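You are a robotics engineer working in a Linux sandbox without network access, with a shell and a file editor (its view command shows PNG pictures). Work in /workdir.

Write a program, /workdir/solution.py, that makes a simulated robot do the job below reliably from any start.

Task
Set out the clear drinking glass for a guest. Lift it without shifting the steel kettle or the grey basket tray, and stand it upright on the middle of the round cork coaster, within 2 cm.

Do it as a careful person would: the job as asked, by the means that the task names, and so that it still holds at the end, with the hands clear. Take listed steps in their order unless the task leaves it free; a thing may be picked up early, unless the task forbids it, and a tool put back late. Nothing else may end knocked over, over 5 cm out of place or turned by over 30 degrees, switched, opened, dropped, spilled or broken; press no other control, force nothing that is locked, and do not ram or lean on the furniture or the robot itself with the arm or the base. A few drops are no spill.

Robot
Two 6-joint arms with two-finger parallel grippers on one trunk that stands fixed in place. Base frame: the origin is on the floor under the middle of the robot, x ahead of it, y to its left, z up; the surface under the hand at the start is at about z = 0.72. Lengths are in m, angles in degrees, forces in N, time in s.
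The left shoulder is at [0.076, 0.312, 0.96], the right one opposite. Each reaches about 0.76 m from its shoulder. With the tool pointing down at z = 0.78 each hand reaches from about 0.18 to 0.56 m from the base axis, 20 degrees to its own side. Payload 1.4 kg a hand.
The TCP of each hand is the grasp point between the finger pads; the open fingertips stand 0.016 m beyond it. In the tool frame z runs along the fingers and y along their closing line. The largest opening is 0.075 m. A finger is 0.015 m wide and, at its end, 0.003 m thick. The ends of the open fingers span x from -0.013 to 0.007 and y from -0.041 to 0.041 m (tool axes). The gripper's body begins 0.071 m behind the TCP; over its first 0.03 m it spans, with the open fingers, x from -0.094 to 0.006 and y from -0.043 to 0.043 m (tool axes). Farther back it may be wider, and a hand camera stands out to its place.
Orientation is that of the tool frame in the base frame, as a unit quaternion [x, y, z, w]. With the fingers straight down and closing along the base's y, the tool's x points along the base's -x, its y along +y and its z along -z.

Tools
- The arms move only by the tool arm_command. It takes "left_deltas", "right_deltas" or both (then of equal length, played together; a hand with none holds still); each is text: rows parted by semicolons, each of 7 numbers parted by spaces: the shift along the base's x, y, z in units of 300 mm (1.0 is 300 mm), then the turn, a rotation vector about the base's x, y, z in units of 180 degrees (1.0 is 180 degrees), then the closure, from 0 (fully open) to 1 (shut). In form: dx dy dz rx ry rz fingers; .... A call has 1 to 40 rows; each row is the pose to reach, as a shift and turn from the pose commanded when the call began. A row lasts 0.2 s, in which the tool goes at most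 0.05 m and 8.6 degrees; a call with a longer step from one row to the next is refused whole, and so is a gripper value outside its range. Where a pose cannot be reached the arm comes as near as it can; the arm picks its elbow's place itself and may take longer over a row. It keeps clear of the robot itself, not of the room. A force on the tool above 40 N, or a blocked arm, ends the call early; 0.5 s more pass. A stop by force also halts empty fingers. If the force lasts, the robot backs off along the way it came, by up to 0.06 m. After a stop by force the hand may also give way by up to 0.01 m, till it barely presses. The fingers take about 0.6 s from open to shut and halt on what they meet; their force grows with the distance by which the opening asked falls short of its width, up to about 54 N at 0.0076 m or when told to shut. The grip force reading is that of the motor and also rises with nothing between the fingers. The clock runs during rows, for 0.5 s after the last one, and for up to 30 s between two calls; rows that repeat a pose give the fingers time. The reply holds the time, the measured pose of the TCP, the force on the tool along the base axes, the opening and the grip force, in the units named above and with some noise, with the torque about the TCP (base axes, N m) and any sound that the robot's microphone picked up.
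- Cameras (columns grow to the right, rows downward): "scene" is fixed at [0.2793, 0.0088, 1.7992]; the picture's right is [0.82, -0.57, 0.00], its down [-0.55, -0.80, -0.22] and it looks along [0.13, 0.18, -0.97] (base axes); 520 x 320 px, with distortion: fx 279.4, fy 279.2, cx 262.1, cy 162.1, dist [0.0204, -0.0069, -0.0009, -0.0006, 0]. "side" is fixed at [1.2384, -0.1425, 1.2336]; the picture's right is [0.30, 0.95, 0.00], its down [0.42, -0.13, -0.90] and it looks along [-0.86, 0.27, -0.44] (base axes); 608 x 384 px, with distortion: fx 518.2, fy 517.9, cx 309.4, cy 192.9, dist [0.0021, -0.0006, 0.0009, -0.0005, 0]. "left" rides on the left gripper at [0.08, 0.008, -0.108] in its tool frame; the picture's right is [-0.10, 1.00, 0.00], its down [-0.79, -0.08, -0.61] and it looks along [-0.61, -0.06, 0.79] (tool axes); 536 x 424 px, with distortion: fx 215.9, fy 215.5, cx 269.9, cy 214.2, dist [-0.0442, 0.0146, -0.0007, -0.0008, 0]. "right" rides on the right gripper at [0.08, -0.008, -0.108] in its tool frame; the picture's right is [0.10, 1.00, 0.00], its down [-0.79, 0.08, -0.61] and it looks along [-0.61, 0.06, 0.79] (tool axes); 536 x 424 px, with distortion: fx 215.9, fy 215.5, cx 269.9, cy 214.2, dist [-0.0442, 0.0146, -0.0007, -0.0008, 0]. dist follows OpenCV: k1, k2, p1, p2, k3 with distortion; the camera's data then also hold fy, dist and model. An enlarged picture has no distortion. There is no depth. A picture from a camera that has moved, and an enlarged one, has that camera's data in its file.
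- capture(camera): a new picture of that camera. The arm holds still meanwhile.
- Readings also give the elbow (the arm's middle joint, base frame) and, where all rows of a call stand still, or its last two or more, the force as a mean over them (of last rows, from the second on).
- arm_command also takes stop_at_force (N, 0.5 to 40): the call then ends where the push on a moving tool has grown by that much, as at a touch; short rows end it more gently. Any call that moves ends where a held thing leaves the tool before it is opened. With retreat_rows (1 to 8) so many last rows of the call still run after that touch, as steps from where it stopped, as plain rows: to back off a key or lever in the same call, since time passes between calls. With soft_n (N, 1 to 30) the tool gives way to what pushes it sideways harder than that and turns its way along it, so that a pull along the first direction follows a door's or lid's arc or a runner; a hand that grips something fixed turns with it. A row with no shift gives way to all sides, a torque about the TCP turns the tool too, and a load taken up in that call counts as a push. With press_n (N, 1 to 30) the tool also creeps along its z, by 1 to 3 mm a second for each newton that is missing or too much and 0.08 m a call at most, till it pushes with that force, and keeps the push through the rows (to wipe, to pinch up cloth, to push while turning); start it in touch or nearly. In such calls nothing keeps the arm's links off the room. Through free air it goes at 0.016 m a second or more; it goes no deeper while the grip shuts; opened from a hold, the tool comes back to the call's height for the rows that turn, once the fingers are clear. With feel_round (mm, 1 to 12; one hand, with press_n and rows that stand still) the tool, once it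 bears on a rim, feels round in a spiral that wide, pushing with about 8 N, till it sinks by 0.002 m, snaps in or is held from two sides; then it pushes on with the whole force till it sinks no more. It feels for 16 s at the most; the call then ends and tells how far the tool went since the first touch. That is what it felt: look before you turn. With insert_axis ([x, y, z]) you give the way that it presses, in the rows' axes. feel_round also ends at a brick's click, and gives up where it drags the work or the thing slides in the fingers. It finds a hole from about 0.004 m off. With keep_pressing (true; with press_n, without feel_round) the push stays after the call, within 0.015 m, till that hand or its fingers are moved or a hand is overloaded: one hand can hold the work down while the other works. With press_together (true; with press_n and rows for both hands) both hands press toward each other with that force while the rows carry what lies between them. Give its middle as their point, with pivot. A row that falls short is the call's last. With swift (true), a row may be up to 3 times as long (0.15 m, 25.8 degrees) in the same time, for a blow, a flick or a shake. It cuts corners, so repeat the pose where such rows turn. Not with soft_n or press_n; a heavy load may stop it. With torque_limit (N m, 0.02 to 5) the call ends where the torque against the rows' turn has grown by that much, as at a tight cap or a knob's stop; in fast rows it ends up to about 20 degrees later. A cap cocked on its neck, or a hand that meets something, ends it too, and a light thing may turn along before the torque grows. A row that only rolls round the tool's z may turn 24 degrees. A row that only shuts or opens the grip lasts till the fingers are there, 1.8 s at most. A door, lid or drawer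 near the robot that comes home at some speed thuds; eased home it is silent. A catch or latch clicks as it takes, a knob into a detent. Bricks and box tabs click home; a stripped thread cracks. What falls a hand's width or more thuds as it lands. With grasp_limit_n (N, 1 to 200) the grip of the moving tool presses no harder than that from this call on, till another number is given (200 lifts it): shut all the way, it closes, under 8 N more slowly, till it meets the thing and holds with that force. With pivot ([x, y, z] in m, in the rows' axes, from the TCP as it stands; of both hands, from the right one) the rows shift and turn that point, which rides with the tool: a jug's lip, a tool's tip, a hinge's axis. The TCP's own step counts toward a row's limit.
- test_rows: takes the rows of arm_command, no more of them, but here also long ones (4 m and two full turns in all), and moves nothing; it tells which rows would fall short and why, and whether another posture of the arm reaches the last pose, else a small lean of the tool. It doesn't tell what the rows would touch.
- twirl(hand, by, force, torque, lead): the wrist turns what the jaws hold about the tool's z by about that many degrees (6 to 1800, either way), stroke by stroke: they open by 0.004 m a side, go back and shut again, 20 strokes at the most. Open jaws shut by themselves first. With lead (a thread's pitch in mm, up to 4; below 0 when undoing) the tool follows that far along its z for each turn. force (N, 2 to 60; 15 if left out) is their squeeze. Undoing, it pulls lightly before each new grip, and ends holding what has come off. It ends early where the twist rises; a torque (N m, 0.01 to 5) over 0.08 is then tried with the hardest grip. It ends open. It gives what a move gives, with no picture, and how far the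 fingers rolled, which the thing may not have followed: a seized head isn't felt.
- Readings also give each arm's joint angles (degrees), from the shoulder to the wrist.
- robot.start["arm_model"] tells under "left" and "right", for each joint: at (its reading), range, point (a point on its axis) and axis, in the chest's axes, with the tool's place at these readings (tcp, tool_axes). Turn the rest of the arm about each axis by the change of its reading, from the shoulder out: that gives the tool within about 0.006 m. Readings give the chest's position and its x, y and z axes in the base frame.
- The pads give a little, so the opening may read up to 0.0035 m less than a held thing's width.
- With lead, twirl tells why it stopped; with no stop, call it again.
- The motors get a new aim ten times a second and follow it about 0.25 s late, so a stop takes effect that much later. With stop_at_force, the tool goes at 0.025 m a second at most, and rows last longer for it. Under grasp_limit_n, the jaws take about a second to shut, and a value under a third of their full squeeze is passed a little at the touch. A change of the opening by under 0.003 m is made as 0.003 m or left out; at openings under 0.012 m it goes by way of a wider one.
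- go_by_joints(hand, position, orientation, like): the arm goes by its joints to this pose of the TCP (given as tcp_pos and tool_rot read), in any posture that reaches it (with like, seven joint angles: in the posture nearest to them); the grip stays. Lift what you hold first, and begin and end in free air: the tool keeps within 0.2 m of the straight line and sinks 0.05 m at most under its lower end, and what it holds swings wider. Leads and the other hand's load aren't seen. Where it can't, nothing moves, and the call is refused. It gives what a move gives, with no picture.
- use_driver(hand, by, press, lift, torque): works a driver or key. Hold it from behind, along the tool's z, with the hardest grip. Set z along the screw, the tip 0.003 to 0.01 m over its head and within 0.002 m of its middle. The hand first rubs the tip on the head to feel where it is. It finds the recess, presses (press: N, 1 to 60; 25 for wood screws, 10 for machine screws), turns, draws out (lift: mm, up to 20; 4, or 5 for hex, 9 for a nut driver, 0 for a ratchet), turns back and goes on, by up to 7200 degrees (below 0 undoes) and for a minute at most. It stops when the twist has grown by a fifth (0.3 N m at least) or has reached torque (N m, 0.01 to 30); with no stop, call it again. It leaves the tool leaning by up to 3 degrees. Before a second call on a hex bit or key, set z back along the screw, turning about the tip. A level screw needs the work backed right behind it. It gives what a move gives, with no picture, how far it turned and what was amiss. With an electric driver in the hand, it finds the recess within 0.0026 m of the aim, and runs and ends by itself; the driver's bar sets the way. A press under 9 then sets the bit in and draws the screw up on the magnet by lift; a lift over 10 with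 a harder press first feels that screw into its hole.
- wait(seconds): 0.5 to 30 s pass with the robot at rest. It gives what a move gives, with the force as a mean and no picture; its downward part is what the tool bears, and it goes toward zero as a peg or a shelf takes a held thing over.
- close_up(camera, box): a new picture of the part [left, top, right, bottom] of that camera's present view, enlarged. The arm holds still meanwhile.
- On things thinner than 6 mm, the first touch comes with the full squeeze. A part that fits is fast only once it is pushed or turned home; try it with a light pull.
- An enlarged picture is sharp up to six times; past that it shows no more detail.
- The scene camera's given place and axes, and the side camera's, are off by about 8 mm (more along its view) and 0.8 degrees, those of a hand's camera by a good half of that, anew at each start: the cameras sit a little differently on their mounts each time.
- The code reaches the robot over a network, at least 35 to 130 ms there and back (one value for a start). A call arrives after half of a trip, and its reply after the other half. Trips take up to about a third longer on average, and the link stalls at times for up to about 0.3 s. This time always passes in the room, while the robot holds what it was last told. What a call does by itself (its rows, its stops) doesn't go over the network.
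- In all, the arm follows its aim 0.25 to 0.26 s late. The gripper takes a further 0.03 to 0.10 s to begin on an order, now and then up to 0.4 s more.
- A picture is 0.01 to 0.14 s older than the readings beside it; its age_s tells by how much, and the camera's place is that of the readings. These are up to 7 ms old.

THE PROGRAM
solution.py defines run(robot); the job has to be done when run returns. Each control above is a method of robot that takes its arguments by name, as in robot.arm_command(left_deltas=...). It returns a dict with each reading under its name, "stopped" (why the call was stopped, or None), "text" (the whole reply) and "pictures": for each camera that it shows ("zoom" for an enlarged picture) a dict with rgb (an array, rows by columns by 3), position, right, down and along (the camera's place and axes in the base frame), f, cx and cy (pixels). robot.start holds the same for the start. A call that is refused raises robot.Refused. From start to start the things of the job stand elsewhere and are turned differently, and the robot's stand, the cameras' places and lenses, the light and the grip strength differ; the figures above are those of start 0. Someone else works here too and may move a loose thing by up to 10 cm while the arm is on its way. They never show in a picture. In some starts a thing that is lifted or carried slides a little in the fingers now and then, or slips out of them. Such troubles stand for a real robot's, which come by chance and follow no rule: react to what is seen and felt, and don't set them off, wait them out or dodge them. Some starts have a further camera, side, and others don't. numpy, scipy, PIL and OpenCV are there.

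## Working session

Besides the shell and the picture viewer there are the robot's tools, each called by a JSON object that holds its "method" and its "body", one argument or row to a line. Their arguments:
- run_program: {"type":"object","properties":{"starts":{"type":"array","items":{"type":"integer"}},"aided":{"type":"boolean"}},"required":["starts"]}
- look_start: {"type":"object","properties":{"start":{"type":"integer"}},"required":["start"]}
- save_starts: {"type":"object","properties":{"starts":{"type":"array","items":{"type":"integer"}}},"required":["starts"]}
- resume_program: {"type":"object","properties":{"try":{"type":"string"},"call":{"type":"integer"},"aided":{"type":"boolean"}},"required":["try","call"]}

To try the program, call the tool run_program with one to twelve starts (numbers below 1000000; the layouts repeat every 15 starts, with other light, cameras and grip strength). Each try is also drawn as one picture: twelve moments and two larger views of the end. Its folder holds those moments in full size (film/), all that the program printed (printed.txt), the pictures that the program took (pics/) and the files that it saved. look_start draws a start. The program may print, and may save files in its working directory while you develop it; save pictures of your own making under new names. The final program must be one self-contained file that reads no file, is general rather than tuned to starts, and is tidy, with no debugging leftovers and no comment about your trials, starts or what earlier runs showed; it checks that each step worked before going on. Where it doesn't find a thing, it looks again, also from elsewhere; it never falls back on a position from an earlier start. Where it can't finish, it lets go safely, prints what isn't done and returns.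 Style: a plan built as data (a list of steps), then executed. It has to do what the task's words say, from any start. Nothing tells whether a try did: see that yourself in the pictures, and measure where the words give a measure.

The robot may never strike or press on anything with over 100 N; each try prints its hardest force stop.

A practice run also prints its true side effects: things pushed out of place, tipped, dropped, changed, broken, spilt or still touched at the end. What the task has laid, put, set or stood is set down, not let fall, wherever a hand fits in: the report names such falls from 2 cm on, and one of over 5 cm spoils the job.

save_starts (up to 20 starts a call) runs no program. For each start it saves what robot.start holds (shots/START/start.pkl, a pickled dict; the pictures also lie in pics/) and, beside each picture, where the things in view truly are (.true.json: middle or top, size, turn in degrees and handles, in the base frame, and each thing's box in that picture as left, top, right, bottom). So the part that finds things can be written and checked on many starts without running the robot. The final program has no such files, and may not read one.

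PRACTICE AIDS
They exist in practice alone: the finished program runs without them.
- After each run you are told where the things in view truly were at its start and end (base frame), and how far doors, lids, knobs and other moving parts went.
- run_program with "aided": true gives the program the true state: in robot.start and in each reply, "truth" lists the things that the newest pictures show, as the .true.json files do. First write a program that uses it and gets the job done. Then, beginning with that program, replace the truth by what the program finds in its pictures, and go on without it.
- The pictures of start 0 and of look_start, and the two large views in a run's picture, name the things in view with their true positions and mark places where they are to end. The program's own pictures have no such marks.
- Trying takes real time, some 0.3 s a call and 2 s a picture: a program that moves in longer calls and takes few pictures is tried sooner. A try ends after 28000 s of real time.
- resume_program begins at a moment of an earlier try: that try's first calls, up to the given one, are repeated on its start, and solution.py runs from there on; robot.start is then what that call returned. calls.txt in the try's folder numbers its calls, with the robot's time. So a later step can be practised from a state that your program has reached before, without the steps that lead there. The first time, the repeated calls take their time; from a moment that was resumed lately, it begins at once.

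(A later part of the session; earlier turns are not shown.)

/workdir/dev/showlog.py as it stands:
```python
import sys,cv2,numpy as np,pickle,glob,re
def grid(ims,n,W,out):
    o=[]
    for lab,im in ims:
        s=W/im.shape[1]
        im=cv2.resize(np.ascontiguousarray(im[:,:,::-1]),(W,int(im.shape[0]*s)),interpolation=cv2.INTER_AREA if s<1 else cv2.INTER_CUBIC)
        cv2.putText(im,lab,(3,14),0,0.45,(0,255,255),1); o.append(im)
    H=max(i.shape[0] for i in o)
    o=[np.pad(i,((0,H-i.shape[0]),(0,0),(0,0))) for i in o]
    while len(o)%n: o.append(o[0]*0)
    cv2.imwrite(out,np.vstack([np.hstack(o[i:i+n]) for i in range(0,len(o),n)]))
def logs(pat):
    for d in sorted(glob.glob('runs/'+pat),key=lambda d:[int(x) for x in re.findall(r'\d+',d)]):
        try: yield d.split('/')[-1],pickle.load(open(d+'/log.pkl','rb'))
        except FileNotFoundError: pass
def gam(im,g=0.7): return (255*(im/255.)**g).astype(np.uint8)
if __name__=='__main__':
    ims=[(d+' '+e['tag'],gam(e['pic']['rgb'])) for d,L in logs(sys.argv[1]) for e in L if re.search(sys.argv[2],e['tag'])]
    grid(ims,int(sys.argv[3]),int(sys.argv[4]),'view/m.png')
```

```bash
cd /workdir; cat dev/main.py
```

```text
"""Take the drinking glass out of the tray and stand it on the middle of the cork coaster."""
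import copy
from collections import namedtuple
from functools import partial

import cv2
import numpy as np
from scipy.spatial.transform import Rotation

UP = np.array([0.0, 0.0, 1.0])

# Sizes of the things, in metres.
TABLE_Z = 0.72
GLASS_HEIGHT, RIM_RADIUS, LIP_RADIUS, FOOT_RADIUS, RIM_BEVEL = 0.108, 0.036, 0.0345, 0.0272, 0.0008
COASTER_RADIUS, COASTER_HEIGHT = 0.05, 0.006
COASTER_Z, STANDING_Z = TABLE_Z + COASTER_HEIGHT, TABLE_Z + 0.003
TRAY_HALF, TRAY_CORNER, TRAY_HEIGHT = np.array([0.1355, 0.176]), 0.04, 0.069

# Outline of a finger as its hand's camera sees it: tool axes, y counted from the jaw's face.
FINGER = np.array([[-0.0378, 0.0008, -0.0202], [-0.006, -0.0004, 0.016], [0.0056, -0.0004, 0.0159],
                   [0.0076, 0.0013, 0.0128], [0.007, 0.006, -0.0115], [0.0081, 0.0209, -0.0495]])
FINGER_SAMPLES = (20, 8, 2, 14, 16)

TRUNK_FRONT, CAMERA_BEHIND = 0.215, 0.13   # the hand's camera has to stay ahead of this x; how far it trails the TCP
PITCHES = (30, 35, 40, 45)                 # degrees by which the fingers may point forward from straight down
DEEP_GRIP, SHALLOW_GRIP = 0.03, 0.018      # the TCP below the glass's rim
LOW_CARRY, HIGH_CARRY = 0.04, 0.11         # the glass's foot above where it stood
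CLEAR_Z = TABLE_Z + 0.19                   # from here on up the empty hand passes over the glass
CREEP = 0.004                              # how far the soft arm stretches as the table takes over its load
TOLERANCE = 0.014                          # the glass's middle from the coaster's, as measured
ROUNDS = 10

# Poses high above the table: degrees toward the arm's own side, and metres from its upright joint.
Perch = namedtuple("Perch", "bearing distance")
ASIDE, FAR_ASIDE, OVERLOOKING = Perch(45, 0.25), Perch(70, 0.25), (Perch(-30, 0.33), Perch(0, 0.33))


class Setback(Exception):
    """A step did not work out; the job has to be looked at and planned afresh."""


def length(vector):
    return float(np.linalg.norm(vector))


def unit(vector):
    return vector / length(vector)


def flat(vector):
    return np.array([vector[0], vector[1], 0.0])


def at_height(point, z):
    return np.array([point[0], point[1], z])


def level_direction(heading):
    return np.stack([np.cos(heading), np.sin(heading), np.zeros_like(heading)], -1)


def tool_rotation(heading, pitch):
    """The jaws level, and the fingers pitched (degrees) from straight down toward the heading (radians)."""
    return Rotation.from_euler("ZY", [heading, np.radians(180 - pitch)])


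# ---------------------------------------------------------------- pictures and model fitting

class View:
    """An undistorted picture with its camera's pose and a map of its edges."""

    def __init__(self, picture):
        self.origin = np.array(picture["position"], float)
        self.axes = np.array([picture["right"], picture["down"], picture["along"]], float)
        self.f = float(picture["f"])
        self.centre = np.array([picture["cx"], picture["cy"]], float)
        self.rgb = np.ascontiguousarray(picture["rgb"])
        if "dist" in picture:
            lens = np.array([[self.f, 0, picture["cx"]], [0, picture.get("fy", self.f), picture["cy"]], [0, 0, 1]])
            ideal = lens.copy()
            ideal[1, 1] = self.f
            self.rgb = cv2.undistort(self.rgb, lens, np.array(picture["dist"], float), None, ideal)
        self.size = np.array(self.rgb.shape[1::-1])
        tone = cv2.GaussianBlur(np.log(self.rgb.astype(np.float32).mean(2) + 15), (0, 0), 0.9)
        gx, gy = (cv2.Sobel(tone, cv2.CV_32F, *order, scale=1 / 8) for order in ((1, 0), (0, 1)))
        slope = np.hypot(gx, gy) + 1e-6
        self.edges = {0: np.dstack([gx * gx - gy * gy, 2 * gx * gy]) / (slope * (slope + 0.04))[..., None]}

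    def posed(self, origin, axes):
        view = copy.copy(self)
        view.origin, view.axes = origin, axes
        return view

    def project(self, points):
        local = (np.asarray(points) - self.origin) @ self.axes.T
        return self.centre + self.f * local[..., :2] / np.maximum(local[..., 2:], 1e-3)

    def on_plane(self, pixels, z):
        xy = (np.asarray(pixels, float) - self.centre) / self.f
        rays = np.concatenate([xy, np.ones_like(xy[..., :1])], -1) @ self.axes
        return self.origin + rays * (z - self.origin[2]) / np.minimum(rays[..., 2:], -1e-3)

    def pixels(self, size, point):
        """How many pixels a thing of this size covers at the point."""
        return size * self.f / length(point - self.origin)

    def box(self, point, radius):
        """The part of the picture that shows a ball of this radius round the point."""
        middle = self.project(point)
        half = radius * self.f / max((point - self.origin) @ self.axes[2], 0.05)
        half = min(half, self.size.min() / 2)
        middle = np.clip(middle, half, self.size - half)
        return [int(value) for value in (*(middle - half), *(middle + half))]

    def support(self, points, tangents, blur):
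        """How well an edge runs through each point along its tangent, from -1 to 1."""
        blur = max(round(blur, 1), 0.1)
        if blur not in self.edges:
            self.edges[blur] = cv2.GaussianBlur(self.edges[0], (0, 0), blur)
        pixels = self.project(points)
        tx, ty = np.moveaxis(self.project(points + 1e-3 * tangents) - pixels, -1, 0)
        edge = sample(self.edges[blur], pixels)
        return -(edge[..., 0] * (tx * tx - ty * ty) + edge[..., 1] * 2 * tx * ty) / (tx * tx + ty * ty + 1e-12)


def sample(image, pixels):
    return cv2.remap(image, pixels.astype(np.float32), None, cv2.INTER_LINEAR)


def circle(radius, z, count):
    angle = (np.arange(count) + 0.5) * 2 * np.pi / count
    cos, sin, zero = np.cos(angle), np.sin(angle), np.zeros(count)
    return np.c_[radius * cos, radius * sin, zero + z], np.c_[-sin, cos, zero]


def segment(start, end, count):
    along = np.subtract(end, start)
    return start + np.outer((np.arange(count) + 0.5) / count, along), np.tile(unit(along), (count, 1))


def join(*curves):
    return tuple(np.concatenate(part) for part in zip(*curves))


def scatter(score, start, spans, count, keep):
    """The best few of many poses strewn round the start, or round several."""
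    poses = np.random.default_rng(0).uniform(-1, 1, (count, len(spans))) @ spans
    poses += np.resize(start, poses.shape)
    scores = np.concatenate([score(part) for part in np.array_split(poses, 1 + count // 3000)])
    return poses[np.argsort(-scores)[:keep]]


def climb(score, poses, spans, rounds, tries=16, shrink=0.85):
    """Improve each pose by ever smaller random steps; gives the poses and scores, best first."""
    rng = np.random.default_rng(0)
    for count in range(rounds):
        steps = rng.normal(size=(len(poses), tries, len(spans))) * shrink ** count
        steps *= rng.random(steps.shape) < 0.6
        steps[:, 0] = 0
        moved = poses[:, None] + steps @ spans
        scores = score(moved.reshape(-1, poses.shape[1])).reshape(len(poses), tries)
        poses = moved[np.arange(len(poses)), scores.argmax(1)]
    order = np.argsort(-scores.max(1))
    return poses[order], scores.max(1)[order]


def sight_axes(view, point):
    """Sideways, upward and lengthwise of the line of sight to the point."""
    along = unit(point - view.origin)
    side = unit(np.cross(along, UP))
    return np.array([side, np.cross(side, along), along])


# ---------------------------------------------------------------- finding things

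class Glass(namedtuple("Glass", "rim axis")):
    """The middle of the glass's rim and the direction from its foot to there."""

    @property
    def foot(self):
        return self.rim - GLASS_HEIGHT * self.axis

    @property
    def lean(self):
        return np.degrees(np.arccos(np.clip(self.axis[2], -1, 1)))


def turn_between(start, end):
    return Rotation.align_vectors([end], [start])[0]


def glass_outline(view, poses, upright, count, whole):
    """Points, tangents and weights of the glass's edges, for poses of rim centre and tilt from upright.

    These are the rim and the upper flanks; with whole, also the lower flanks and the near side of the foot.
    """
    axes = (upright * Rotation.from_rotvec(np.c_[poses[:, 3:], np.zeros(len(poses))])).as_matrix()
    eye = np.einsum("mji,mj->mi", axes, view.origin - poses[:, :3])
    facing = np.arctan2(eye[:, 1:2], eye[:, :1])
    taper = (RIM_RADIUS - FOOT_RADIUS) / GLASS_HEIGHT
    spread = np.arccos(np.clip((RIM_RADIUS + taper * eye[:, 2:]) / np.hypot(eye[:, :1], eye[:, 1:2]), -1, 1))
    shares = (np.arange(count // 2) + 0.5) / (count // 2)
    beside = np.resize([0.0015, 0.003, 0.0045], (len(shares), 1))
    in_sight = np.where(eye[:, 2:] > 0, np.pi, np.pi / 2)    # from beneath, only the rim's near half shows
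    outward = level_direction(facing + in_sight * np.linspace(-1, 1, count))
    along = np.cross(UP, outward)
    parts = [(outward * RIM_RADIUS - RIM_BEVEL * UP, along, 1), (outward * LIP_RADIUS, along, 1)]
    for sign in (-1, 1):
        outward = level_direction(facing + sign * spread)
        along = outward * taper + UP
        flank = outward * RIM_RADIUS - along * shares[:, None] * (0.1 if whole else 0.06) - RIM_BEVEL * UP
        parts += [(flank, along, 1), (flank + outward * beside, along, -0.5)]
    if whole:
        outward = level_direction(facing + 2 * shares - 1)
        foot, along = outward * FOOT_RADIUS - GLASS_HEIGHT * UP, np.cross(UP, outward)
        parts += [(foot, along, 1), (foot + outward * beside, along, -1)]
    points = np.concatenate([curve for curve, _, _ in parts], 1)
    tangents = np.concatenate([np.broadcast_to(along, curve.shape) for curve, along, _ in parts], 1)
    weights = np.concatenate([np.full(curve.shape[1], weight) for curve, _, weight in parts])
    back = axes.transpose(0, 2, 1)
    return points @ back + poses[:, None, :3], tangents @ back, weights / (3 * count)


def fit_glass(view, guess, reach, tilt, whole=False):
    """The glass in a hand camera's view, and how well it fits.

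    It is sought within about reach (m; one figure, or across, ahead and up) and tilt (rad) of the guess.
    """
    upright = turn_between(UP, guess.axis)
    sight = sight_axes(view, guess.rim)
    start = np.r_[guess.rim, 0, 0]
    bounds = np.eye(5) * tilt
    bounds[:3, :3] = np.array([sight[0], np.cross(UP, sight[0]), UP]) * np.reshape(reach, (-1, 1))

    def score(blur, count, strict=True):
        def rate(poses):
            points, tangents, weights = glass_outline(view, poses, upright, count, whole)
            support = view.support(points, tangents, view.pixels(blur, guess.rim))
            strayed = (poses - start) @ np.linalg.inv(bounds)
            return support @ (weights if strict else weights.clip(0)) - 0.02 * (strayed ** 2).sum(1)
        return rate

    def spans(across, depth, turn):
        block = np.eye(5) * min(turn, tilt)
        block[:3, :3] = sight * np.minimum([[across], [across], [depth]], np.max(reach))
        return block

    poses = start[None]
    if np.max(reach) > 0.005:
        count = int(8000 * max(1, (np.max(reach) / 0.03) ** 2))
        poses = scatter(score(0.003, 24, False), start, bounds, count, 40)
        poses, _ = climb(score(0.0013, 32, False), poses, spans(0.003, 0.008, 0.03), 8, shrink=0.75)
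    poses = scatter(score(0.0005, 48), poses[:4], spans(0.004, 0.02, 0.1), 4000 * len(poses[:2]), 40)
    poses, _ = climb(score(0.0004, 48), poses, spans(0.0006, 0.003, 0.012), 8)
    poses, scores = climb(score(0.0002, 96), poses[:6], spans(0.0003, 0.0012, 0.005), 12, 24)
    return Glass(poses[0, :3], (upright * Rotation.from_rotvec([*poses[0, 3:], 0])).apply(UP)), scores[0]


def fit_rim(view, guess, reach):
    """The rim of the standing glass as it is seen from afar, and how well the fainter half of it fits."""
    def score(blur, count, faintest=6):
        points, tangents = join(circle(RIM_RADIUS, 0, count), circle(RIM_RADIUS - 0.0025, 0, count))

        def rate(poses):
            support = view.support(points + poses[:, None], tangents, view.pixels(blur, guess))
            arcs = support.reshape(len(poses), 2, 12, -1).mean((1, 3))
            return np.sort(arcs, 1)[:, :faintest].mean(1)
        return rate

    poses = scatter(score(0.002, 24), guess, np.diag([reach, reach, 0]), 2000 + int(1.5e6 * reach ** 2), 60)
    spans = np.diag([0.002, 0.002, 0.006])
    poses, scores = climb(score(0.0007, 48), poses, spans, 10, shrink=0.75)
    poses, _ = climb(score(0.0007, 48, 12), poses[:1], spans, 10, 48, 0.75)
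    return view.on_plane(view.project(poses[0]), guess[2]), scores[0]


def fit_tray(view):
    """The middle and heading of the tray's rim in the overhead view, and how well it fits."""
    def score(blur, count):
        corners, tangents = circle(TRAY_CORNER, 0, 2 * count + 2)
        inner = np.r_[TRAY_HALF - TRAY_CORNER, 0]
        curves = [(corners + np.sign(corners) * inner, tangents)]
        for sign in (-1, 1):
            curves.append(segment([sign * TRAY_HALF[0], -inner[1], 0], [sign * TRAY_HALF[0], inner[1], 0], count))
            curves.append(segment([-inner[0], sign * TRAY_HALF[1], 0], [inner[0], sign * TRAY_HALF[1], 0], count))
        points, tangents = join(*curves)

        def rate(poses):
            back = Rotation.from_rotvec(-poses[:, 3:] * UP).as_matrix()
            return view.support(points @ back + poses[:, None, :3], tangents @ back, blur).mean(1)
        return rate

    rim_z = TABLE_Z + TRAY_HEIGHT
    poses = scatter(score(3, 7), np.array([0.55, 0, rim_z, 0]), np.diag([0.4, 0.7, 0, np.pi / 2]), 150000, 60)
    poses, _ = climb(score(1.5, 21), poses, np.diag([0.008, 0.008, 0.008, 0.05]), 10)
    poses, scores = climb(score(0.6, 21), poses, np.diag([0.002, 0.002, 0.004, 0.01]), 10)
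    return view.on_plane(view.project(poses[0, :3]), rim_z), poses[0, 3], scores[0]


def cork_map(view):
    """Near 1 where the picture has the colour of cork, near -1 elsewhere."""
    red, _, blue = cv2.GaussianBlur(view.rgb.astype(np.float32), (0, 0), 1.2).transpose(2, 0, 1)
    return np.tanh(((red - blue) / (red + blue + 20) - 0.14) / 0.05)


def fit_coaster(view, guess, reach, glass=None):
    """The middle of the coaster's top within reach of the guess, and the share of its edge that fits."""
    cork = cork_map(view)
    if glass is not None:
        turn = turn_between(UP, glass.axis)
        hull = np.r_[turn.apply(circle(RIM_RADIUS + 0.003, 0, 24)[0]) + glass.rim,
                     turn.apply(circle(FOOT_RADIUS + 0.005, -0.002, 24)[0]) + glass.foot]
        cv2.fillConvexPoly(cork, cv2.convexHull(view.project(hull).astype(np.int32)), 0)
    outward = circle(1, 0, 48)[0]
    pixel = 1 / view.pixels(1, guess)
    near = outward @ (view.origin - guess) > COASTER_RADIUS
    edge = outward * (COASTER_RADIUS + pixel) - COASTER_HEIGHT * np.outer(near, UP)

    def score(gap):
        def rate(poses):
< truncated lines 322-581 >
... ASIDE), (arm, pose)]) for pose in OVERLOOKING]
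        return lookouts

    def find_rim(self, eye):
        """Look where the glass should be, then round the tray and the coaster; the tray's clutter asks a better fit."""
        places = [place for place in (self.expected, self.tray.middle, self.coaster) if place is not None]
        for place in places:
            guess = at_height(place, STANDING_Z + GLASS_HEIGHT)
            rim, score = fit_rim(eye.look(guess, 0.2), guess, 0.17)
            if score > (0.28 if self.tray.outside(rim) < 0.03 else 0.2):
                return rim
        return None

    def find_missing(self, eye):
        view = eye.look()
        if self.tray is None:
            middle, heading, score = fit_tray(view)
            self.tray = Tray(middle, heading) if score > 0.45 else None
        if self.coaster is None:
            place, score = fit_coaster(view, np.array([0.5, 0, COASTER_Z]), 0.6)
            self.coaster = view.on_plane(view.project(place), COASTER_Z) if score > 0.25 else None
        if self.rim is None and self.tray is not None:
            self.rim = self.find_rim(eye)

    def measure_miss(self, eye):
        """Take glass and coaster from one enlarged picture, so that the camera's errors cancel."""
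        view = eye.look(self.coaster + 0.04 * UP, 0.12)
        self.rim, _ = fit_rim(view, self.rim, 0.015)
        place, _ = fit_coaster(view, self.coaster, 0.03, Glass(self.rim, UP))
        self.coaster = view.on_plane(view.project(place), COASTER_Z)

    def survey(self):
        """Find the tray, the coaster and the glass afresh."""
        self.tray = self.coaster = self.rim = None
        for eye, poses in self.lookouts():
            if not execute([Step("move an arm for a look", partial(arm.park, pose)) for arm, pose in poses]):
                continue
            self.find_missing(eye)
            if self.rim is not None and self.coaster is not None:
                self.expected = self.rim
                if self.miss() < 0.1:
                    self.measure_miss(eye)
                return
        missing = "tray" if self.tray is None else "coaster" if self.coaster is None else "glass standing upright"
        raise Setback(f"no camera finds the {missing}")

    def miss(self):
        return length(flat(self.rim - self.coaster))

    # Planning

    def pitch_for(self, arm, *places):
        """The steepest pitch at which the arm can lift the glass at all the places, or None."""
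        points = np.array([at_height(place, STANDING_Z + GLASS_HEIGHT + HIGH_CARRY - DEEP_GRIP) for place in places])
        return next((pitch for pitch in PITCHES if arm.spare_reach(points, pitch).min() > 0), None)

    def free_spot(self, arms):
        """A place for the glass on the table between tray and coaster that these arms reach."""
        coaster = self.tray.local(self.coaster)
        low, high = np.minimum(-TRAY_HALF, coaster - COASTER_RADIUS), np.maximum(TRAY_HALF, coaster + COASTER_RADIUS)
        spots = np.stack(np.meshgrid(*(np.arange(a, b, 0.005) for a, b in zip(low, high))), -1).reshape(-1, 2)
        places = Rotation.from_rotvec(self.tray.heading * UP).apply(np.c_[spots, np.zeros(len(spots))])
        places += at_height(self.tray.middle, STANDING_Z + GLASS_HEIGHT + HIGH_CARRY - DEEP_GRIP)
        room = [np.minimum(spots - low, high - spots).min(1) - 0.06, self.tray.outside(places) - 0.06,
                np.linalg.norm(spots - coaster, axis=1) - 0.1, places[:, 0] - TRUNK_FRONT - CAMERA_BEHIND]
        room += [arm.spare_reach(places, PITCHES[-1]) for arm in arms]
        return at_height(places[np.min(room, 0).argmax()], TABLE_Z)

    def nearest_arm(self, place):
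        return min(self.arms, key=lambda arm: arm.polar(place)[1])

    def next_leg(self):
        """Straight to the coaster if one arm can do it; else to a spot where the other arm takes over."""
        pitches = [(self.pitch_for(arm, self.rim, self.coaster), arm) for arm in self.arms]
        direct = sorted(((pitch, arm) for pitch, arm in pitches if pitch), key=lambda choice: choice[0])
        if direct:
            return Leg(direct[0][1], self.coaster, True)
        last = self.nearest_arm(self.coaster)
        if last is self.nearest_arm(self.rim) or self.pitch_for(last, self.rim):
            return Leg(last, self.coaster, True)
        return Leg(self.nearest_arm(self.rim), self.free_spot(self.arms), False)

    def carry_height(self, arm, start, end):
        """Low over the bare table, high where the tray is near the way."""
        way = [arm.point_at(*polar) for polar in np.linspace(arm.polar(start), arm.polar(end), 20)]
        return LOW_CARRY if self.tray.outside(np.array(way)).min() > 0.05 else HIGH_CARRY

    def parking_plan(self):
        return [Step("move an arm aside", partial(arm.park, ASIDE)) for arm in self.arms]

    def survey_plan(self):
        return [Step("survey the table", self.survey)] + self.parking_plan()

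    def moving_plan(self):
        leg = self.next_leg()
        check = Step("keep a firm hold", self.check_hold)
        steps = [Step("approach the glass", partial(self.approach, leg)),
                 Step("put the fingers round the glass", partial(self.straddle, leg.arm)),
                 Step("grip the glass", partial(self.grip, leg.arm)),
                 Step("lift the glass", partial(self.lift, leg.arm)), check]
        for height in sorted({LOW_CARRY, self.carry_height(leg.arm, self.rim, leg.goal)}):
            steps += [Step("raise the glass", partial(self.rise_in_place, leg.arm, height)), check]
        return steps + self.placing_plan(leg)

    def placing_plan(self, leg):
        return [Step("carry the glass", partial(self.carry, leg)),
                Step("line the glass up", partial(self.line_up, leg)),
                Step("set the glass down", partial(self.set_down, leg.arm)),
                Step("let go of the glass", partial(self.let_go, leg.arm))]

    def put_back_plan(self):
        """Stand a glass that is still in a hand where it came from if that is near, or else on a free spot."""
        for arm in self.arms:
            if arm.holding:
                near = length(flat(self.held(arm).foot - self.glass.foot)) < 0.05
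                goal = at_height(self.rim, STANDING_Z) if near else self.free_spot([arm])
                return self.placing_plan(Leg(arm, goal, False))
        return []

    def release_plan(self):
        """Stand a glass that is still in a hand on whatever is beneath it."""
        return [step for arm in self.arms if arm.holding
                for step in (Step("lower the glass", arm.sink), Step("open the hand", partial(arm.set_grip, 0)))]

    # Watching the glass from the hand

    def see_standing(self, arm, rim, reach, tilt):
        glass, score = fit_glass(arm.look(rim - 0.015 * UP, 0.07 + reach), Glass(rim, UP), reach, tilt)
        if score < (0.33 if reach > 0.01 else 0.27) or length(glass.rim - rim) > 2 * reach:
            raise Setback("the glass does not stand where it was seen")
        self.glass = arm.level(glass)

    def see_held(self, arm):
        """Check that the glass is still in the hand, and see how it sits there now."""
        if not arm.holding:
            raise Setback("the glass is not in the hand")
        view = arm.look(self.held(arm).rim - 0.05 * UP, 0.095)
        known = self.held(arm)
        lower = Glass(known.rim + (DEEP_GRIP / 2 - self.depth) * known.axis, known.axis)
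        kept, kept_score = fit_glass(view, known, 0.004, 0.04, whole=True)
        slid, slid_score = fit_glass(view, lower, (0.004, 0.008, 0.02), 0.2, whole=True)
        if slid_score > max(kept_score + 0.15, 0.3):
            self.note_grasp(arm, slid)
        elif kept_score > 0.3:
            self.note_grasp(arm, kept)
        elif arm.opening > self.noted_opening + 0.001:
            # The glass widens upward, so jaws that have been pushed apart hold it near its rim.
            self.note_grasp(arm, Glass(arm.position, known.axis))

    def note_grasp(self, arm, glass):
        back = arm.rotation.inv()
        self.grasp = Glass(back.apply(glass.rim - arm.position), back.apply(glass.axis))
        self.noted_opening = arm.opening

    @property
    def depth(self):
        """How far below its rim the glass is held."""
        return self.grasp.rim @ self.grasp.axis

    def check_hold(self):
        if self.depth < self.first_depth / 2:
            raise Setback("the glass has slid down in the fingers")

    def held(self, arm):
        return Glass(arm.position + arm.rotation.apply(self.grasp.rim), arm.rotation.apply(self.grasp.axis))

    # Picking up

    def stand_off(self, arm, rim, back, height, pitch):
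        heading = arm.heading_at(rim)
        arm.go(rim - back * level_direction(heading) + height * UP, tool_rotation(heading, pitch))

    def approach(self, leg):
        arm = leg.arm
        self.stand_off(arm, self.rim, 0.1, 0.1, self.pitch_for(arm, self.rim) or PITCHES[-1])
        if not arm.finger_views:
            arm.set_grip(1)
            arm.calibrate()
            arm.set_grip(0)
        arm.calibrate()
        self.see_standing(arm, self.rim, 0.06, 0.1)
        self.bias = flat(self.glass.rim - self.rim)
        pitch = self.pitch_for(arm, self.glass.rim, leg.goal + self.bias) or PITCHES[-1] + 3
        self.stand_off(arm, self.glass.rim, 0.04, 0.04, max(pitch - arm.slack.as_rotvec(degrees=True)[1], PITCHES[0]))
        if arm.calibrate() < 0.3:
            raise Setback("the hand's camera does not make out its fingers")
        self.see_standing(arm, self.glass.rim, 0.015, 0.04)

    def grip_depth(self, arm):
        """How far below the rim to grip: less where a fingertip would come near the tray's wall."""
        side = np.cross(UP, arm.ahead)
        tips = [self.rim + along * arm.ahead + across * side for along in (-0.01, 0.015) for across in (-0.044, 0.044)]
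        return DEEP_GRIP if np.abs(self.tray.outside(np.array(tips)) + 0.003).min() > 0.013 else SHALLOW_GRIP

    def straddle(self, arm):
        """The glass all but fills the open jaws: go down behind its widest part, then forward round it."""
        depth = self.grip_depth(arm)
        for back, height in ((0.036, 0.025), (0.036, -0.01), (0.018, -0.7 * depth), (0, -depth)):
            for _ in range(4):
                arm.go(self.glass.rim - back * arm.ahead + height * UP, step=0.015)
                self.see_standing(arm, self.glass.rim, 0.004, 0.02)
                miss = self.glass.rim - back * arm.ahead + height * UP - arm.position
                if abs(miss @ np.cross(UP, arm.ahead)) < (0.0025 if back else 0.004) and length(miss) < 0.01:
                    break
            else:
                raise Setback("the hand does not come into line with the glass")
        self.bias = flat(self.glass.rim - self.rim)

    def grip(self, arm):
        self.note_grasp(arm, self.glass)
        self.first_depth = self.depth
        arm.set_grip(1)
        self.see_held(arm)

    def lift(self, arm):
        position, rotation = arm.heaved(0.025)
        arm.go(position + 0.025 * UP, rotation, step=0.012)
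        self.see_held(arm)

    def rise_in_place(self, arm, height):
        self.rise(arm, self.glass.foot, height)

    # Carrying and putting down

    def bring(self, arm, foot):
        """Bring the held glass's foot to this point, upright."""
        heading = turn_between(arm.ahead, level_direction(arm.heading_at(foot)))
        rotation = heading * turn_between(self.held(arm).axis, UP) * arm.rotation
        arm.go(foot - rotation.apply(self.grasp.foot), rotation, step=0.02)
        self.expected = foot - self.bias
        self.see_held(arm)

    def rise(self, arm, place, height):
        """Raise the glass over the place till its foot is this high above where it stood."""
        aim = at_height(place, self.glass.foot[2] + height)
        for _ in range(3):
            if self.held(arm).foot[2] > aim[2] - 0.008:
                return
            self.bring(arm, aim)
        raise Setback("the arm does not raise the glass")

    def travel(self, arm):
        """Carry the glass over the target, unless it is about there."""
        foot = self.held(arm).foot
        if length(flat(foot - self.target)) < 0.04:
            return False
        height = self.carry_height(arm, foot - self.bias, self.target - self.bias)
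        self.rise(arm, foot, height)
        self.bring(arm, at_height(self.target, self.glass.foot[2] + height))
        return True

    def carry(self, leg):
        self.target = leg.goal + self.bias + (self.glass.foot[2] - STANDING_Z) * UP
        self.travel(leg.arm)

    def line_up(self, leg):
        """Lower the glass to just above its place, steering by the coaster as the hand's camera sees it."""
        arm = leg.arm
        for _ in range(8):
            if leg.on_coaster:
                place, score = fit_coaster(arm.look(), self.target, 0.15, self.held(arm))
                if score < 0.12 or abs(place[2] - self.target[2]) > 0.03:
                    raise Setback("the hand's camera does not see the coaster")
                self.target = place
            aim = self.target - CREEP * arm.ahead
            miss = self.held(arm).foot - aim
            if length(flat(miss)) < (0.005 if leg.on_coaster else 0.013) and miss[2] < 0.02:
                return
            if not self.travel(arm):
                self.bring(arm, aim + max(0.012, 0.4 * miss[2]) * UP)
        if length(flat(self.held(arm).foot - self.target)) > TOLERANCE:
            raise Setback("the glass does not come into line with its place")

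    def set_down(self, arm):
        for _ in range(2):
            arm.sink()
            self.see_held(arm)
            if self.held(arm).foot[2] < self.target[2] + 0.01:
                return
        raise Setback("the glass is caught above its place")

    def let_go(self, arm):
        rim = self.held(arm).rim
        arm.set_grip(0)
        self.see_standing(arm, rim, 0.008, 0.06)
        side = np.cross(UP, arm.ahead)
        arm.go(arm.position + side * (side @ (self.glass.rim - arm.position)))
        arm.withdraw()


def run(robot):
    job = Job(robot)
    surveyed = execute(job.survey_plan()) or execute(job.survey_plan())
    for _ in range(ROUNDS):
        if not surveyed or job.miss() < TOLERANCE:
            break
        for plan in (job.moving_plan, job.put_back_plan, job.put_back_plan, job.release_plan):
            if execute(plan()):
                break
        surveyed = execute(job.survey_plan()) or execute(job.survey_plan())
    if not surveyed:
        execute(job.parking_plan())
        print("Not done: the glass is not seen standing on the coaster.")
    elif job.miss() < TOLERANCE:
        print(f"Done: the glass stands on the coaster, about {1000 * job.miss():.0f} mm from its middle.")
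    else:
        print(f"Not done: the glass stands about {1000 * job.miss():.0f} mm from the middle of the coaster.")
```

```bash
cd /workdir; cat dev/wrap.py; cat dev/build.sh; cat dev/rep.py; ls; ls runs 2>/dev/null | tail -30
```

```text
# ======== dev wrapper ========
import pickle as _pk, sys as _sys, time as _time, traceback as _tb
_LOG=[]
def _where():
    f=_sys._getframe(2); n=[]
    while f:
        if isinstance(f.f_locals.get('self'),Job): n.append(f.f_code.co_name)
        f=f.f_back
    return '/'.join(n[::-1])
def _vd(v): return dict(rgb=v.rgb,position=v.origin,right=v.axes[0],down=v.axes[1],along=v.axes[2],f=v.f,cx=v.centre[0],cy=v.centre[1])
def _plain(x):
    if isinstance(x,View): return _vd(x)
    if isinstance(x,(tuple,list)): return [_plain(y) for y in x]
    if isinstance(x,Rotation): return x.as_quat()
    if isinstance(x,Arm): return x.side
    if isinstance(x,dict): return {k:_plain(v) for k,v in x.items()}
    return x
_JOB=[]
def _arms():
    return {a.side:dict(p=a.position.copy(),read=a.reading.as_quat(),slack=a.slack.as_rotvec(),w=a.opening,shift=a.camera_shift) for a in _JOB[0].arms} if _JOB else {}
def _hook(name):
    fn=globals()[name]
    def w(*a,**k):
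        t=_time.process_time(); r=fn(*a,**k)
        _LOG.append(dict(kind=name,where=_where(),args=_plain(a),kw=_plain(k),out=_plain(r),arms=_arms(),cpu=_time.process_time()-t)); return r
    globals()[name]=w
for _n in [n for n in list(globals()) if n.startswith('fit_')]: _hook(_n)
_ji=Job.__init__
def _init(s,r): _ji(s,r); _JOB[:]=[s]
Job.__init__=_init
class _Proxy:
    def __init__(s,r): s._r=r; s.start=r.start; s.Refused=r.Refused; s.n=0
    def __getattr__(s,n):
        def call(**k):
            o=getattr(s._r,n)(**k); s.n+=1
            _LOG.append(dict(kind=n,n=s.n,where=_where(),kw=k,out={a:b for a,b in o.items() if a not in('pictures',)})); return o
        return call
_run=run
def run(robot):
    try: _run(_Proxy(robot))
    finally: _pk.dump(_LOG,open('log.pkl','wb'))
import os as _os
_SKIP=2
if _SKIP:
    _lo=Job.lookouts
    def _skip(s):
        L=_lo(s); return [l for l in L if (isinstance(l[0],Arm) if _SKIP==2 else l[0] is not s.fixed['scene'])]
    Job.lookouts=_skip
cd /workdir; cat dev/main.py dev/wrap.py > solution.py; python3 -c "import solution"
import sys,pickle,glob,re,numpy as np,cv2
sys.path.insert(0,'dev')
from main import *
from showlog import grid,logs
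np.set_printoptions(suppress=True,linewidth=200)
mm=lambda x:np.round(np.array(x)*1000,1).tolist()
def dots(v,im,P,col):
    for u,w in v.project(P.reshape(-1,3)):
        if abs(u)<5000 and abs(w)<5000: cv2.circle(im,(int(u*16),int(w*16)),16,col,-1,cv2.LINE_AA,4)
def pic(e):
    k=e['kind']
    if k=='fit_camera':
        v=View(e['args'][0][-1][0]); w=e['args'][0][-1][1]
    else: v=View(e['args'][0])
    im=(255*(v.rgb/255.)**0.7).astype(np.uint8)
    if k=='fit_glass':
        rim,ax=e['out'][0]
        P,T,W=glass_outline(v,np.r_[rim,0,0][None],turn_between(UP,ax),24,False); dots(v,im,P[0][W>0],(255,0,0))
        dots(v,im,turn_between(UP,ax).apply(circle(FOOT_RADIUS,0,16)[0])+rim-ax*GLASS_HEIGHT,(0,255,0))
    if k=='fit_rim': dots(v,im,circle(.04,0,16)[0]+e['out'][0],(255,0,0))
    if k=='fit_coaster': dots(v,im,circle(.05,0,32)[0]+e['out'][0],(0,0,255))
    if k=='fit_camera':
        for s in(-1,1): dots(v,im,(FINGER+[0,w/2,0])*[1,s,1]-e['out'][0],(255,0,0))
    return im
def line(e):
    k=e['kind']; o=e['out']; wh=e['where']
    if k=='arm_command':
        h='left' if 'left_deltas' in e['kw'] else 'right'
        last=np.array(e['kw'][h+'_deltas'].split(';')[-1].split(),float)
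        return f"{e['n']} {wh} {h[0]} d{mm(last[:3]*.3)} r{np.round(last[3:6]*180,1).tolist()} -> {mm(o[h+'_tcp_pos'])} F{o[h+'_force']} w{o[h+'_width']} g{o[h+'_grip_force']} {o['stopped'] or ''}"
    if not k.startswith('fit_'): return None
    s=f"   {k} {o[-1]:.2f} "
    if k in('fit_glass',):
        v=e['args'][0]; h=min(e['arms'],key=lambda h:length(e['arms'][h]['p']-v['position'])); a=e['arms'][h]
        R=Rotation.from_quat(a['read'])*Rotation.from_rotvec(a['slack']); rim,ax=o[0]
        y=R.apply([0,1,0]); u=unit(np.cross(y,UP)); B=np.array([u,np.cross(UP,u),UP])
        s+=f"rim{mm(rim)} rel{mm(B@(rim-a['p']))} lean{np.round(np.degrees(B@ax)[:2],1).tolist()} slack{np.round(np.degrees(a['slack']),1).tolist()}"
    else: s+=str(mm(o[0]))
    return s
if __name__=='__main__':
    ims=[]
    for d,L in logs(sys.argv[1]):
        for i,e in enumerate(L):
            if re.search(sys.argv[2],e['where']+' '+e['kind']):
                l=line(e)
                if l and 'q' not in sys.argv[3:]: print(l)
                if e['kind'].startswith('fit_'): ims.append((f"{d.split('_')[1][5:]} {e['where'][:22]} {e['out'][-1]:.2f}",pic(e)))
    if ims:
        n=int(np.ceil(np.sqrt(len(ims)*1.3))); grid(ims,n,min(536,1600//n),'view/m.png')
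dev
pics
runs
shots
solution.py
start0
view
012_start13
012_start6
012_start9
013_start100
013_start101
013_start102
013_start103
013_start104
013_start105
013_start106
013_start107
013_start108
013_start109
013_start110
013_start111
014_start112
014_start113
014_start114
014_start116
014_start121
014_start122
014_start125
014_start127
014_start129
014_start134
014_start136
014_start137
015_start111
015_start121
015_start137
```

```bash
cd /workdir; sed -n 318,585p dev/main.py
```

```text
    def score(gap):
        def rate(poses):
            inside, outside = (sample(cork, view.project(poses[:, None] + edge + outward * offset))
                               for offset in np.array([-1, 1]) * (gap + pixel))
            return np.minimum(inside, -outside).clip(0).mean(1)
        return rate

    poses = scatter(score(0.008), guess, np.diag([reach, reach, 0]), 2000 + int(8e4 * reach ** 2), 20)
    sight = sight_axes(view, poses[0])
    poses, _ = climb(score(0.004), poses, sight * [[0.004], [0.004], [0.008]], 10)
    poses, _ = climb(score(0.0005), poses[:5], sight * [[0.001], [0.001], [0.004]], 12)
    return poses[0], score(0.004)(poses[:1])[0]


def fit_camera(views):
    """How far a hand's camera sits from its given place, from (view in tool axes, opening) of its fingers."""
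    outlines = []
    for view, opening in views:
        sides = [(FINGER + [0, opening / 2, 0]) * [1, sign, 1] for sign in (-1, 1)]
        first = 0 if opening > 0.01 else 2
        outlines.append((view, *join(*(segment(side[i], side[i + 1], FINGER_SAMPLES[i])
                                       for side in sides for i in range(first, len(FINGER_SAMPLES))))))

    def score(blur):
        return lambda shifts: np.mean([view.support(points - shifts[:, None], tangents, blur).mean(1)
                                       for view, points, tangents in outlines], 0)

    axes = views[0][0].axes
    shifts = scatter(score(3), np.zeros(3), axes * [[0.012], [0.012], [0.022]], 8000, 30)
    shifts, _ = climb(score(1.5), shifts, axes * [[0.001], [0.001], [0.002]], 10)
    shifts, scores = climb(score(0.6), shifts[:5], axes * [[0.0003], [0.0003], [0.001]], 14)
    return shifts[0], scores[0]


# ---------------------------------------------------------------- the robot

class FixedCamera:
    def __init__(self, robot, name):
        self.robot, self.name = robot, name
        self.whole = View(robot.start["pictures"][name])

    def look(self, point=None, radius=None):
        """A picture of the surroundings of the point, or else of the whole view."""
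        if point is None:
            return View(self.robot.capture(camera=self.name)["pictures"][self.name])
        return View(self.robot.close_up(camera=self.name, box=self.whole.box(point, radius))["pictures"]["zoom"])


class Arm:
    """One arm with its gripper and camera.

    The joints give, so the hand is turned a few degrees from its reading. `slack` holds that turn as
    the camera last saw it, and `rotation` is the reading with the slack added.
    """

    def __init__(self, robot, side):
        self.robot, self.side = robot, side
        self.outward = 1 if side == "left" else -1
        self.closure = 0.0
        self.margin = 0.02
        self.slack = Rotation.identity()
        self.read(robot.start)
        view = View(robot.start["pictures"][side])
        self.camera = view.posed(self.reading.inv().apply(view.origin - self.position),
                                 view.axes @ self.reading.as_matrix())
        self.camera_shift = np.zeros(3)
        self.finger_views = []
        model = robot.start["arm_model"][side]
        joints = np.array(model["point"]) + robot.start["chest position"]
        self.shoulder = at_height(joints[0], joints[1, 2])
        self.shoulder_out = length(flat(joints[1] - joints[0]))
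        self.span = length(joints[3] - joints[1]) + length(joints[4] - joints[3])
        self.wrist = np.array(model["tool_axes"]) @ (np.array(model["point"][4]) - model["tcp"])

    def read(self, reply):
        self.position = np.array(reply[f"{self.side}_tcp_pos"])
        self.reading = Rotation.from_quat(reply[f"{self.side}_tool_rot"])
        self.opening = reply[f"{self.side}_width"]
        self.upward_force = reply[f"{self.side}_force"][2]

    @property
    def rotation(self):
        return self.reading * self.slack

    @property
    def ahead(self):
        """The level direction in which the fingers point."""
        return unit(np.cross(self.rotation.apply([0, 1, 0]), UP))

    @property
    def holding(self):
        return self.closure == 1 and 0.05 < self.opening < 0.074

    def polar(self, point):
        """Bearing, distance and height of a point, about the arm's upright joint."""
        way = flat(point - self.shoulder)
        return np.array([np.arctan2(way[1], way[0]), length(way), point[2]])

    def point_at(self, bearing, distance, z):
        return at_height(self.shoulder + distance * level_direction(bearing), z)

    def heading_at(self, point):
        """The way to point the hand there: along the arm, but turned aside where its camera would meet the trunk."""
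        bearing = self.polar(point)[0]
        least = np.arccos(np.clip((point[0] - TRUNK_FRONT) / CAMERA_BEHIND, 0, 1))
        return np.copysign(max(abs(bearing), least), bearing)

    def spare_reach(self, points, pitch):
        """How much farther out than the points the TCP can go at this pitch, less a margin."""
        back, _, rise = tool_rotation(0, pitch).apply(self.wrist)
        rise = points[..., 2] + rise - self.shoulder[2]
        reach = self.shoulder_out + np.sqrt(self.span ** 2 - rise ** 2) - back - self.margin
        return reach - np.linalg.norm((points - self.shoulder)[..., :2], axis=-1)

    def move(self, position, rotation=None, step=0.03, settle=2):
        """Swing to the pose round the upright joint, easing in and out; gives the reason if it was stopped."""
        start, end = self.polar(self.position), self.polar(position)
        turn = np.zeros(3) if rotation is None else (rotation * self.rotation.inv()).as_rotvec()
        way = length((end - start) * [max(start[1], end[1]), 1, 1])
        count = int(np.ceil(max(min(way / step, 36), length(turn) / np.radians(5), 2)))
        times = np.minimum(np.arange(1, count + settle + 1) / count, 1)
        rows = [[*(self.point_at(*(start + share * (end - start))) - self.position) / 0.3, *share * turn / np.pi,
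                 self.closure] for share in times ** 2 * (3 - 2 * times)]
        text = ";".join(" ".join(f"{value:.5f}" for value in row) for row in rows)
        try:
            reply = self.robot.arm_command(**{f"{self.side}_deltas": text})
        except self.robot.Refused as refusal:
            raise Setback(f"a move of the {self.side} arm was refused ({refusal})") from None
        self.read(reply)
        if any("out of reach" in key for key in reply):
            self.margin = 0.04
            raise Setback(f"the {self.side} arm cannot reach the pose")
        return reply["stopped"]

    def go(self, position, rotation=None, **options):
        stopped = self.move(position, rotation, **options)
        if stopped:
            raise Setback(f"the {self.side} arm was stopped ({stopped})")

    def heaved(self, height):
        """The pose after a small swing about the shoulder, whose spring takes up a change of load that way."""
        turn = Rotation.from_rotvec(np.cross(unit(flat(self.position - self.shoulder)), UP) * height / self.span)
        position = self.shoulder + turn.apply(self.position - self.shoulder)
        return at_height(position, self.position[2] + height), turn * self.rotation

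    def sink(self):
        """Go down in short steps till what the hand holds stands on something, so that the hand follows no longer."""
        stalls, free = 0, self.upward_force
        while stalls < 2 and self.holding and self.position[2] > TABLE_Z + GLASS_HEIGHT / 2:
            before = self.position[2]
            self.move(self.position - 0.006 * UP)
            if before - self.position[2] > 0.002:
                stalls, free = 0, self.upward_force
            else:
                stalls += 2 if self.upward_force > free + 4 else 1

    def set_grip(self, closure):
        self.closure = closure
        self.move(self.position)

    def withdraw(self):
        """Rise from among the things on the table, drawing in a stretched arm on the way."""
        for _ in range(3):
            bearing, distance, z = self.polar(self.position)
            if z > CLEAR_Z:
                return
            back = np.clip(distance - 0.3, 0, 0.035)
            self.go(self.position + 0.07 * UP - back * self.ahead, step=0.015, settle=0)

    def park(self, pose):
        """Go to one of the poses high above the table, with the hand open."""
        bearing = self.outward * np.radians(pose.bearing)
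        place = self.point_at(bearing, pose.distance, TABLE_Z + 0.3)
        if length(place - self.position) > 0.03:
            self.withdraw()
            self.go(place, tool_rotation(bearing, 20), settle=0 if pose.bearing > 30 else 2)
        if self.closure:
            self.set_grip(0)

    def posed(self, view):
        """The view from where this hand's camera really is, as far as that is known."""
        turn = self.rotation
        return view.posed(self.position + turn.apply(self.camera.origin + self.camera_shift),
                          self.camera.axes @ turn.as_matrix().T)

    def look(self, point=None, radius=None):
        """A picture of the surroundings of the point, or else of the whole view."""
        if point is None:
            view = View(self.robot.capture(camera=self.side)["pictures"][self.side])
        else:
            box = self.posed(self.camera).box(point, radius)
            view = View(self.robot.close_up(camera=self.side, box=box)["pictures"]["zoom"])
        self.reading = Rotation.from_matrix(view.axes.T @ self.camera.axes)
        self.position = view.origin - self.reading.apply(self.camera.origin)
        return self.posed(view)

    def calibrate(self):
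        """Add a picture of the fingers, and work out from all of them where the camera sits."""
        view = self.look(self.position + self.rotation.apply([0, 0, -0.012]), 0.055)
        self.finger_views.append((view.posed(self.camera.origin, self.camera.axes), self.opening))
        self.camera_shift, score = fit_camera(self.finger_views)
        return score

    def level(self, glass):
        """Learn the slack from a glass that stands upright; gives that glass as it then lies from the hand."""
        turn = turn_between(glass.axis, UP)
        self.slack = self.reading.inv() * turn * self.rotation
        return Glass(self.position + turn.apply(glass.rim - self.position), UP)


# ---------------------------------------------------------------- the job

class Tray(namedtuple("Tray", "middle heading")):
    def local(self, points):
        return Rotation.from_rotvec(-self.heading * UP).apply(points - self.middle)[..., :2]

    def outside(self, points):
        """How far the points lie outside the tray's rim; below zero within it."""
        beyond = np.abs(self.local(points)) - TRAY_HALF + TRAY_CORNER
        return np.linalg.norm(beyond.clip(0), axis=-1) + beyond.max(-1).clip(None, 0) - TRAY_CORNER


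Leg = namedtuple("Leg", "arm goal on_coaster")
Step = namedtuple("Step", "name action")


def execute(plan):
    """Take the steps in turn, and tell whether all of them worked."""
    for step in plan:
        try:
            step.action()
        except Setback as setback:
            print(f"Could not {step.name}: {setback}.")
            return False
    return True


class Job:
    """What is known of the table, and the steps that move the glass.

    `tray`, `coaster` and `rim` are places as surveyed. `glass` and `target` are places as the working hand
    finds them, which differ from those by `bias`. `grasp` is the held glass in that hand's tool axes.
    """

    def __init__(self, robot):
        self.arms = [Arm(robot, side) for side in ("left", "right")]
        self.fixed = {name: FixedCamera(robot, name) for name in ("scene", "side") if name in robot.start["pictures"]}
        self.tray = self.coaster = self.rim = self.expected = None
        self.glass = self.target = self.grasp = None
        self.bias = np.zeros(3)
        self.first_depth = self.noted_opening = 0.0

    # Surveying

    def lookouts(self):
        """The cameras to survey with, one after the other, each with the poses that the arms take for it."""
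        aside, far_aside = ([(arm, pose) for arm in self.arms] for pose in (ASIDE, FAR_ASIDE))
        lookouts = [(self.fixed["scene"], aside), (self.fixed["scene"], far_aside)]
        if "side" in self.fixed:
            lookouts.append((self.fixed["side"], far_aside))
        for arm, other in (self.arms, self.arms[::-1]):
            lookouts += [(arm, [(other, ASIDE), (arm, pose)]) for pose in OVERLOOKING]
        return lookouts

    def find_rim(self, eye):
        """Look where the glass should be, then round the tray and the coaster; the tray's clutter asks a better fit."""
        places = [place for place in (self.expected, self.tray.middle, self.coaster) if place is not None]
```

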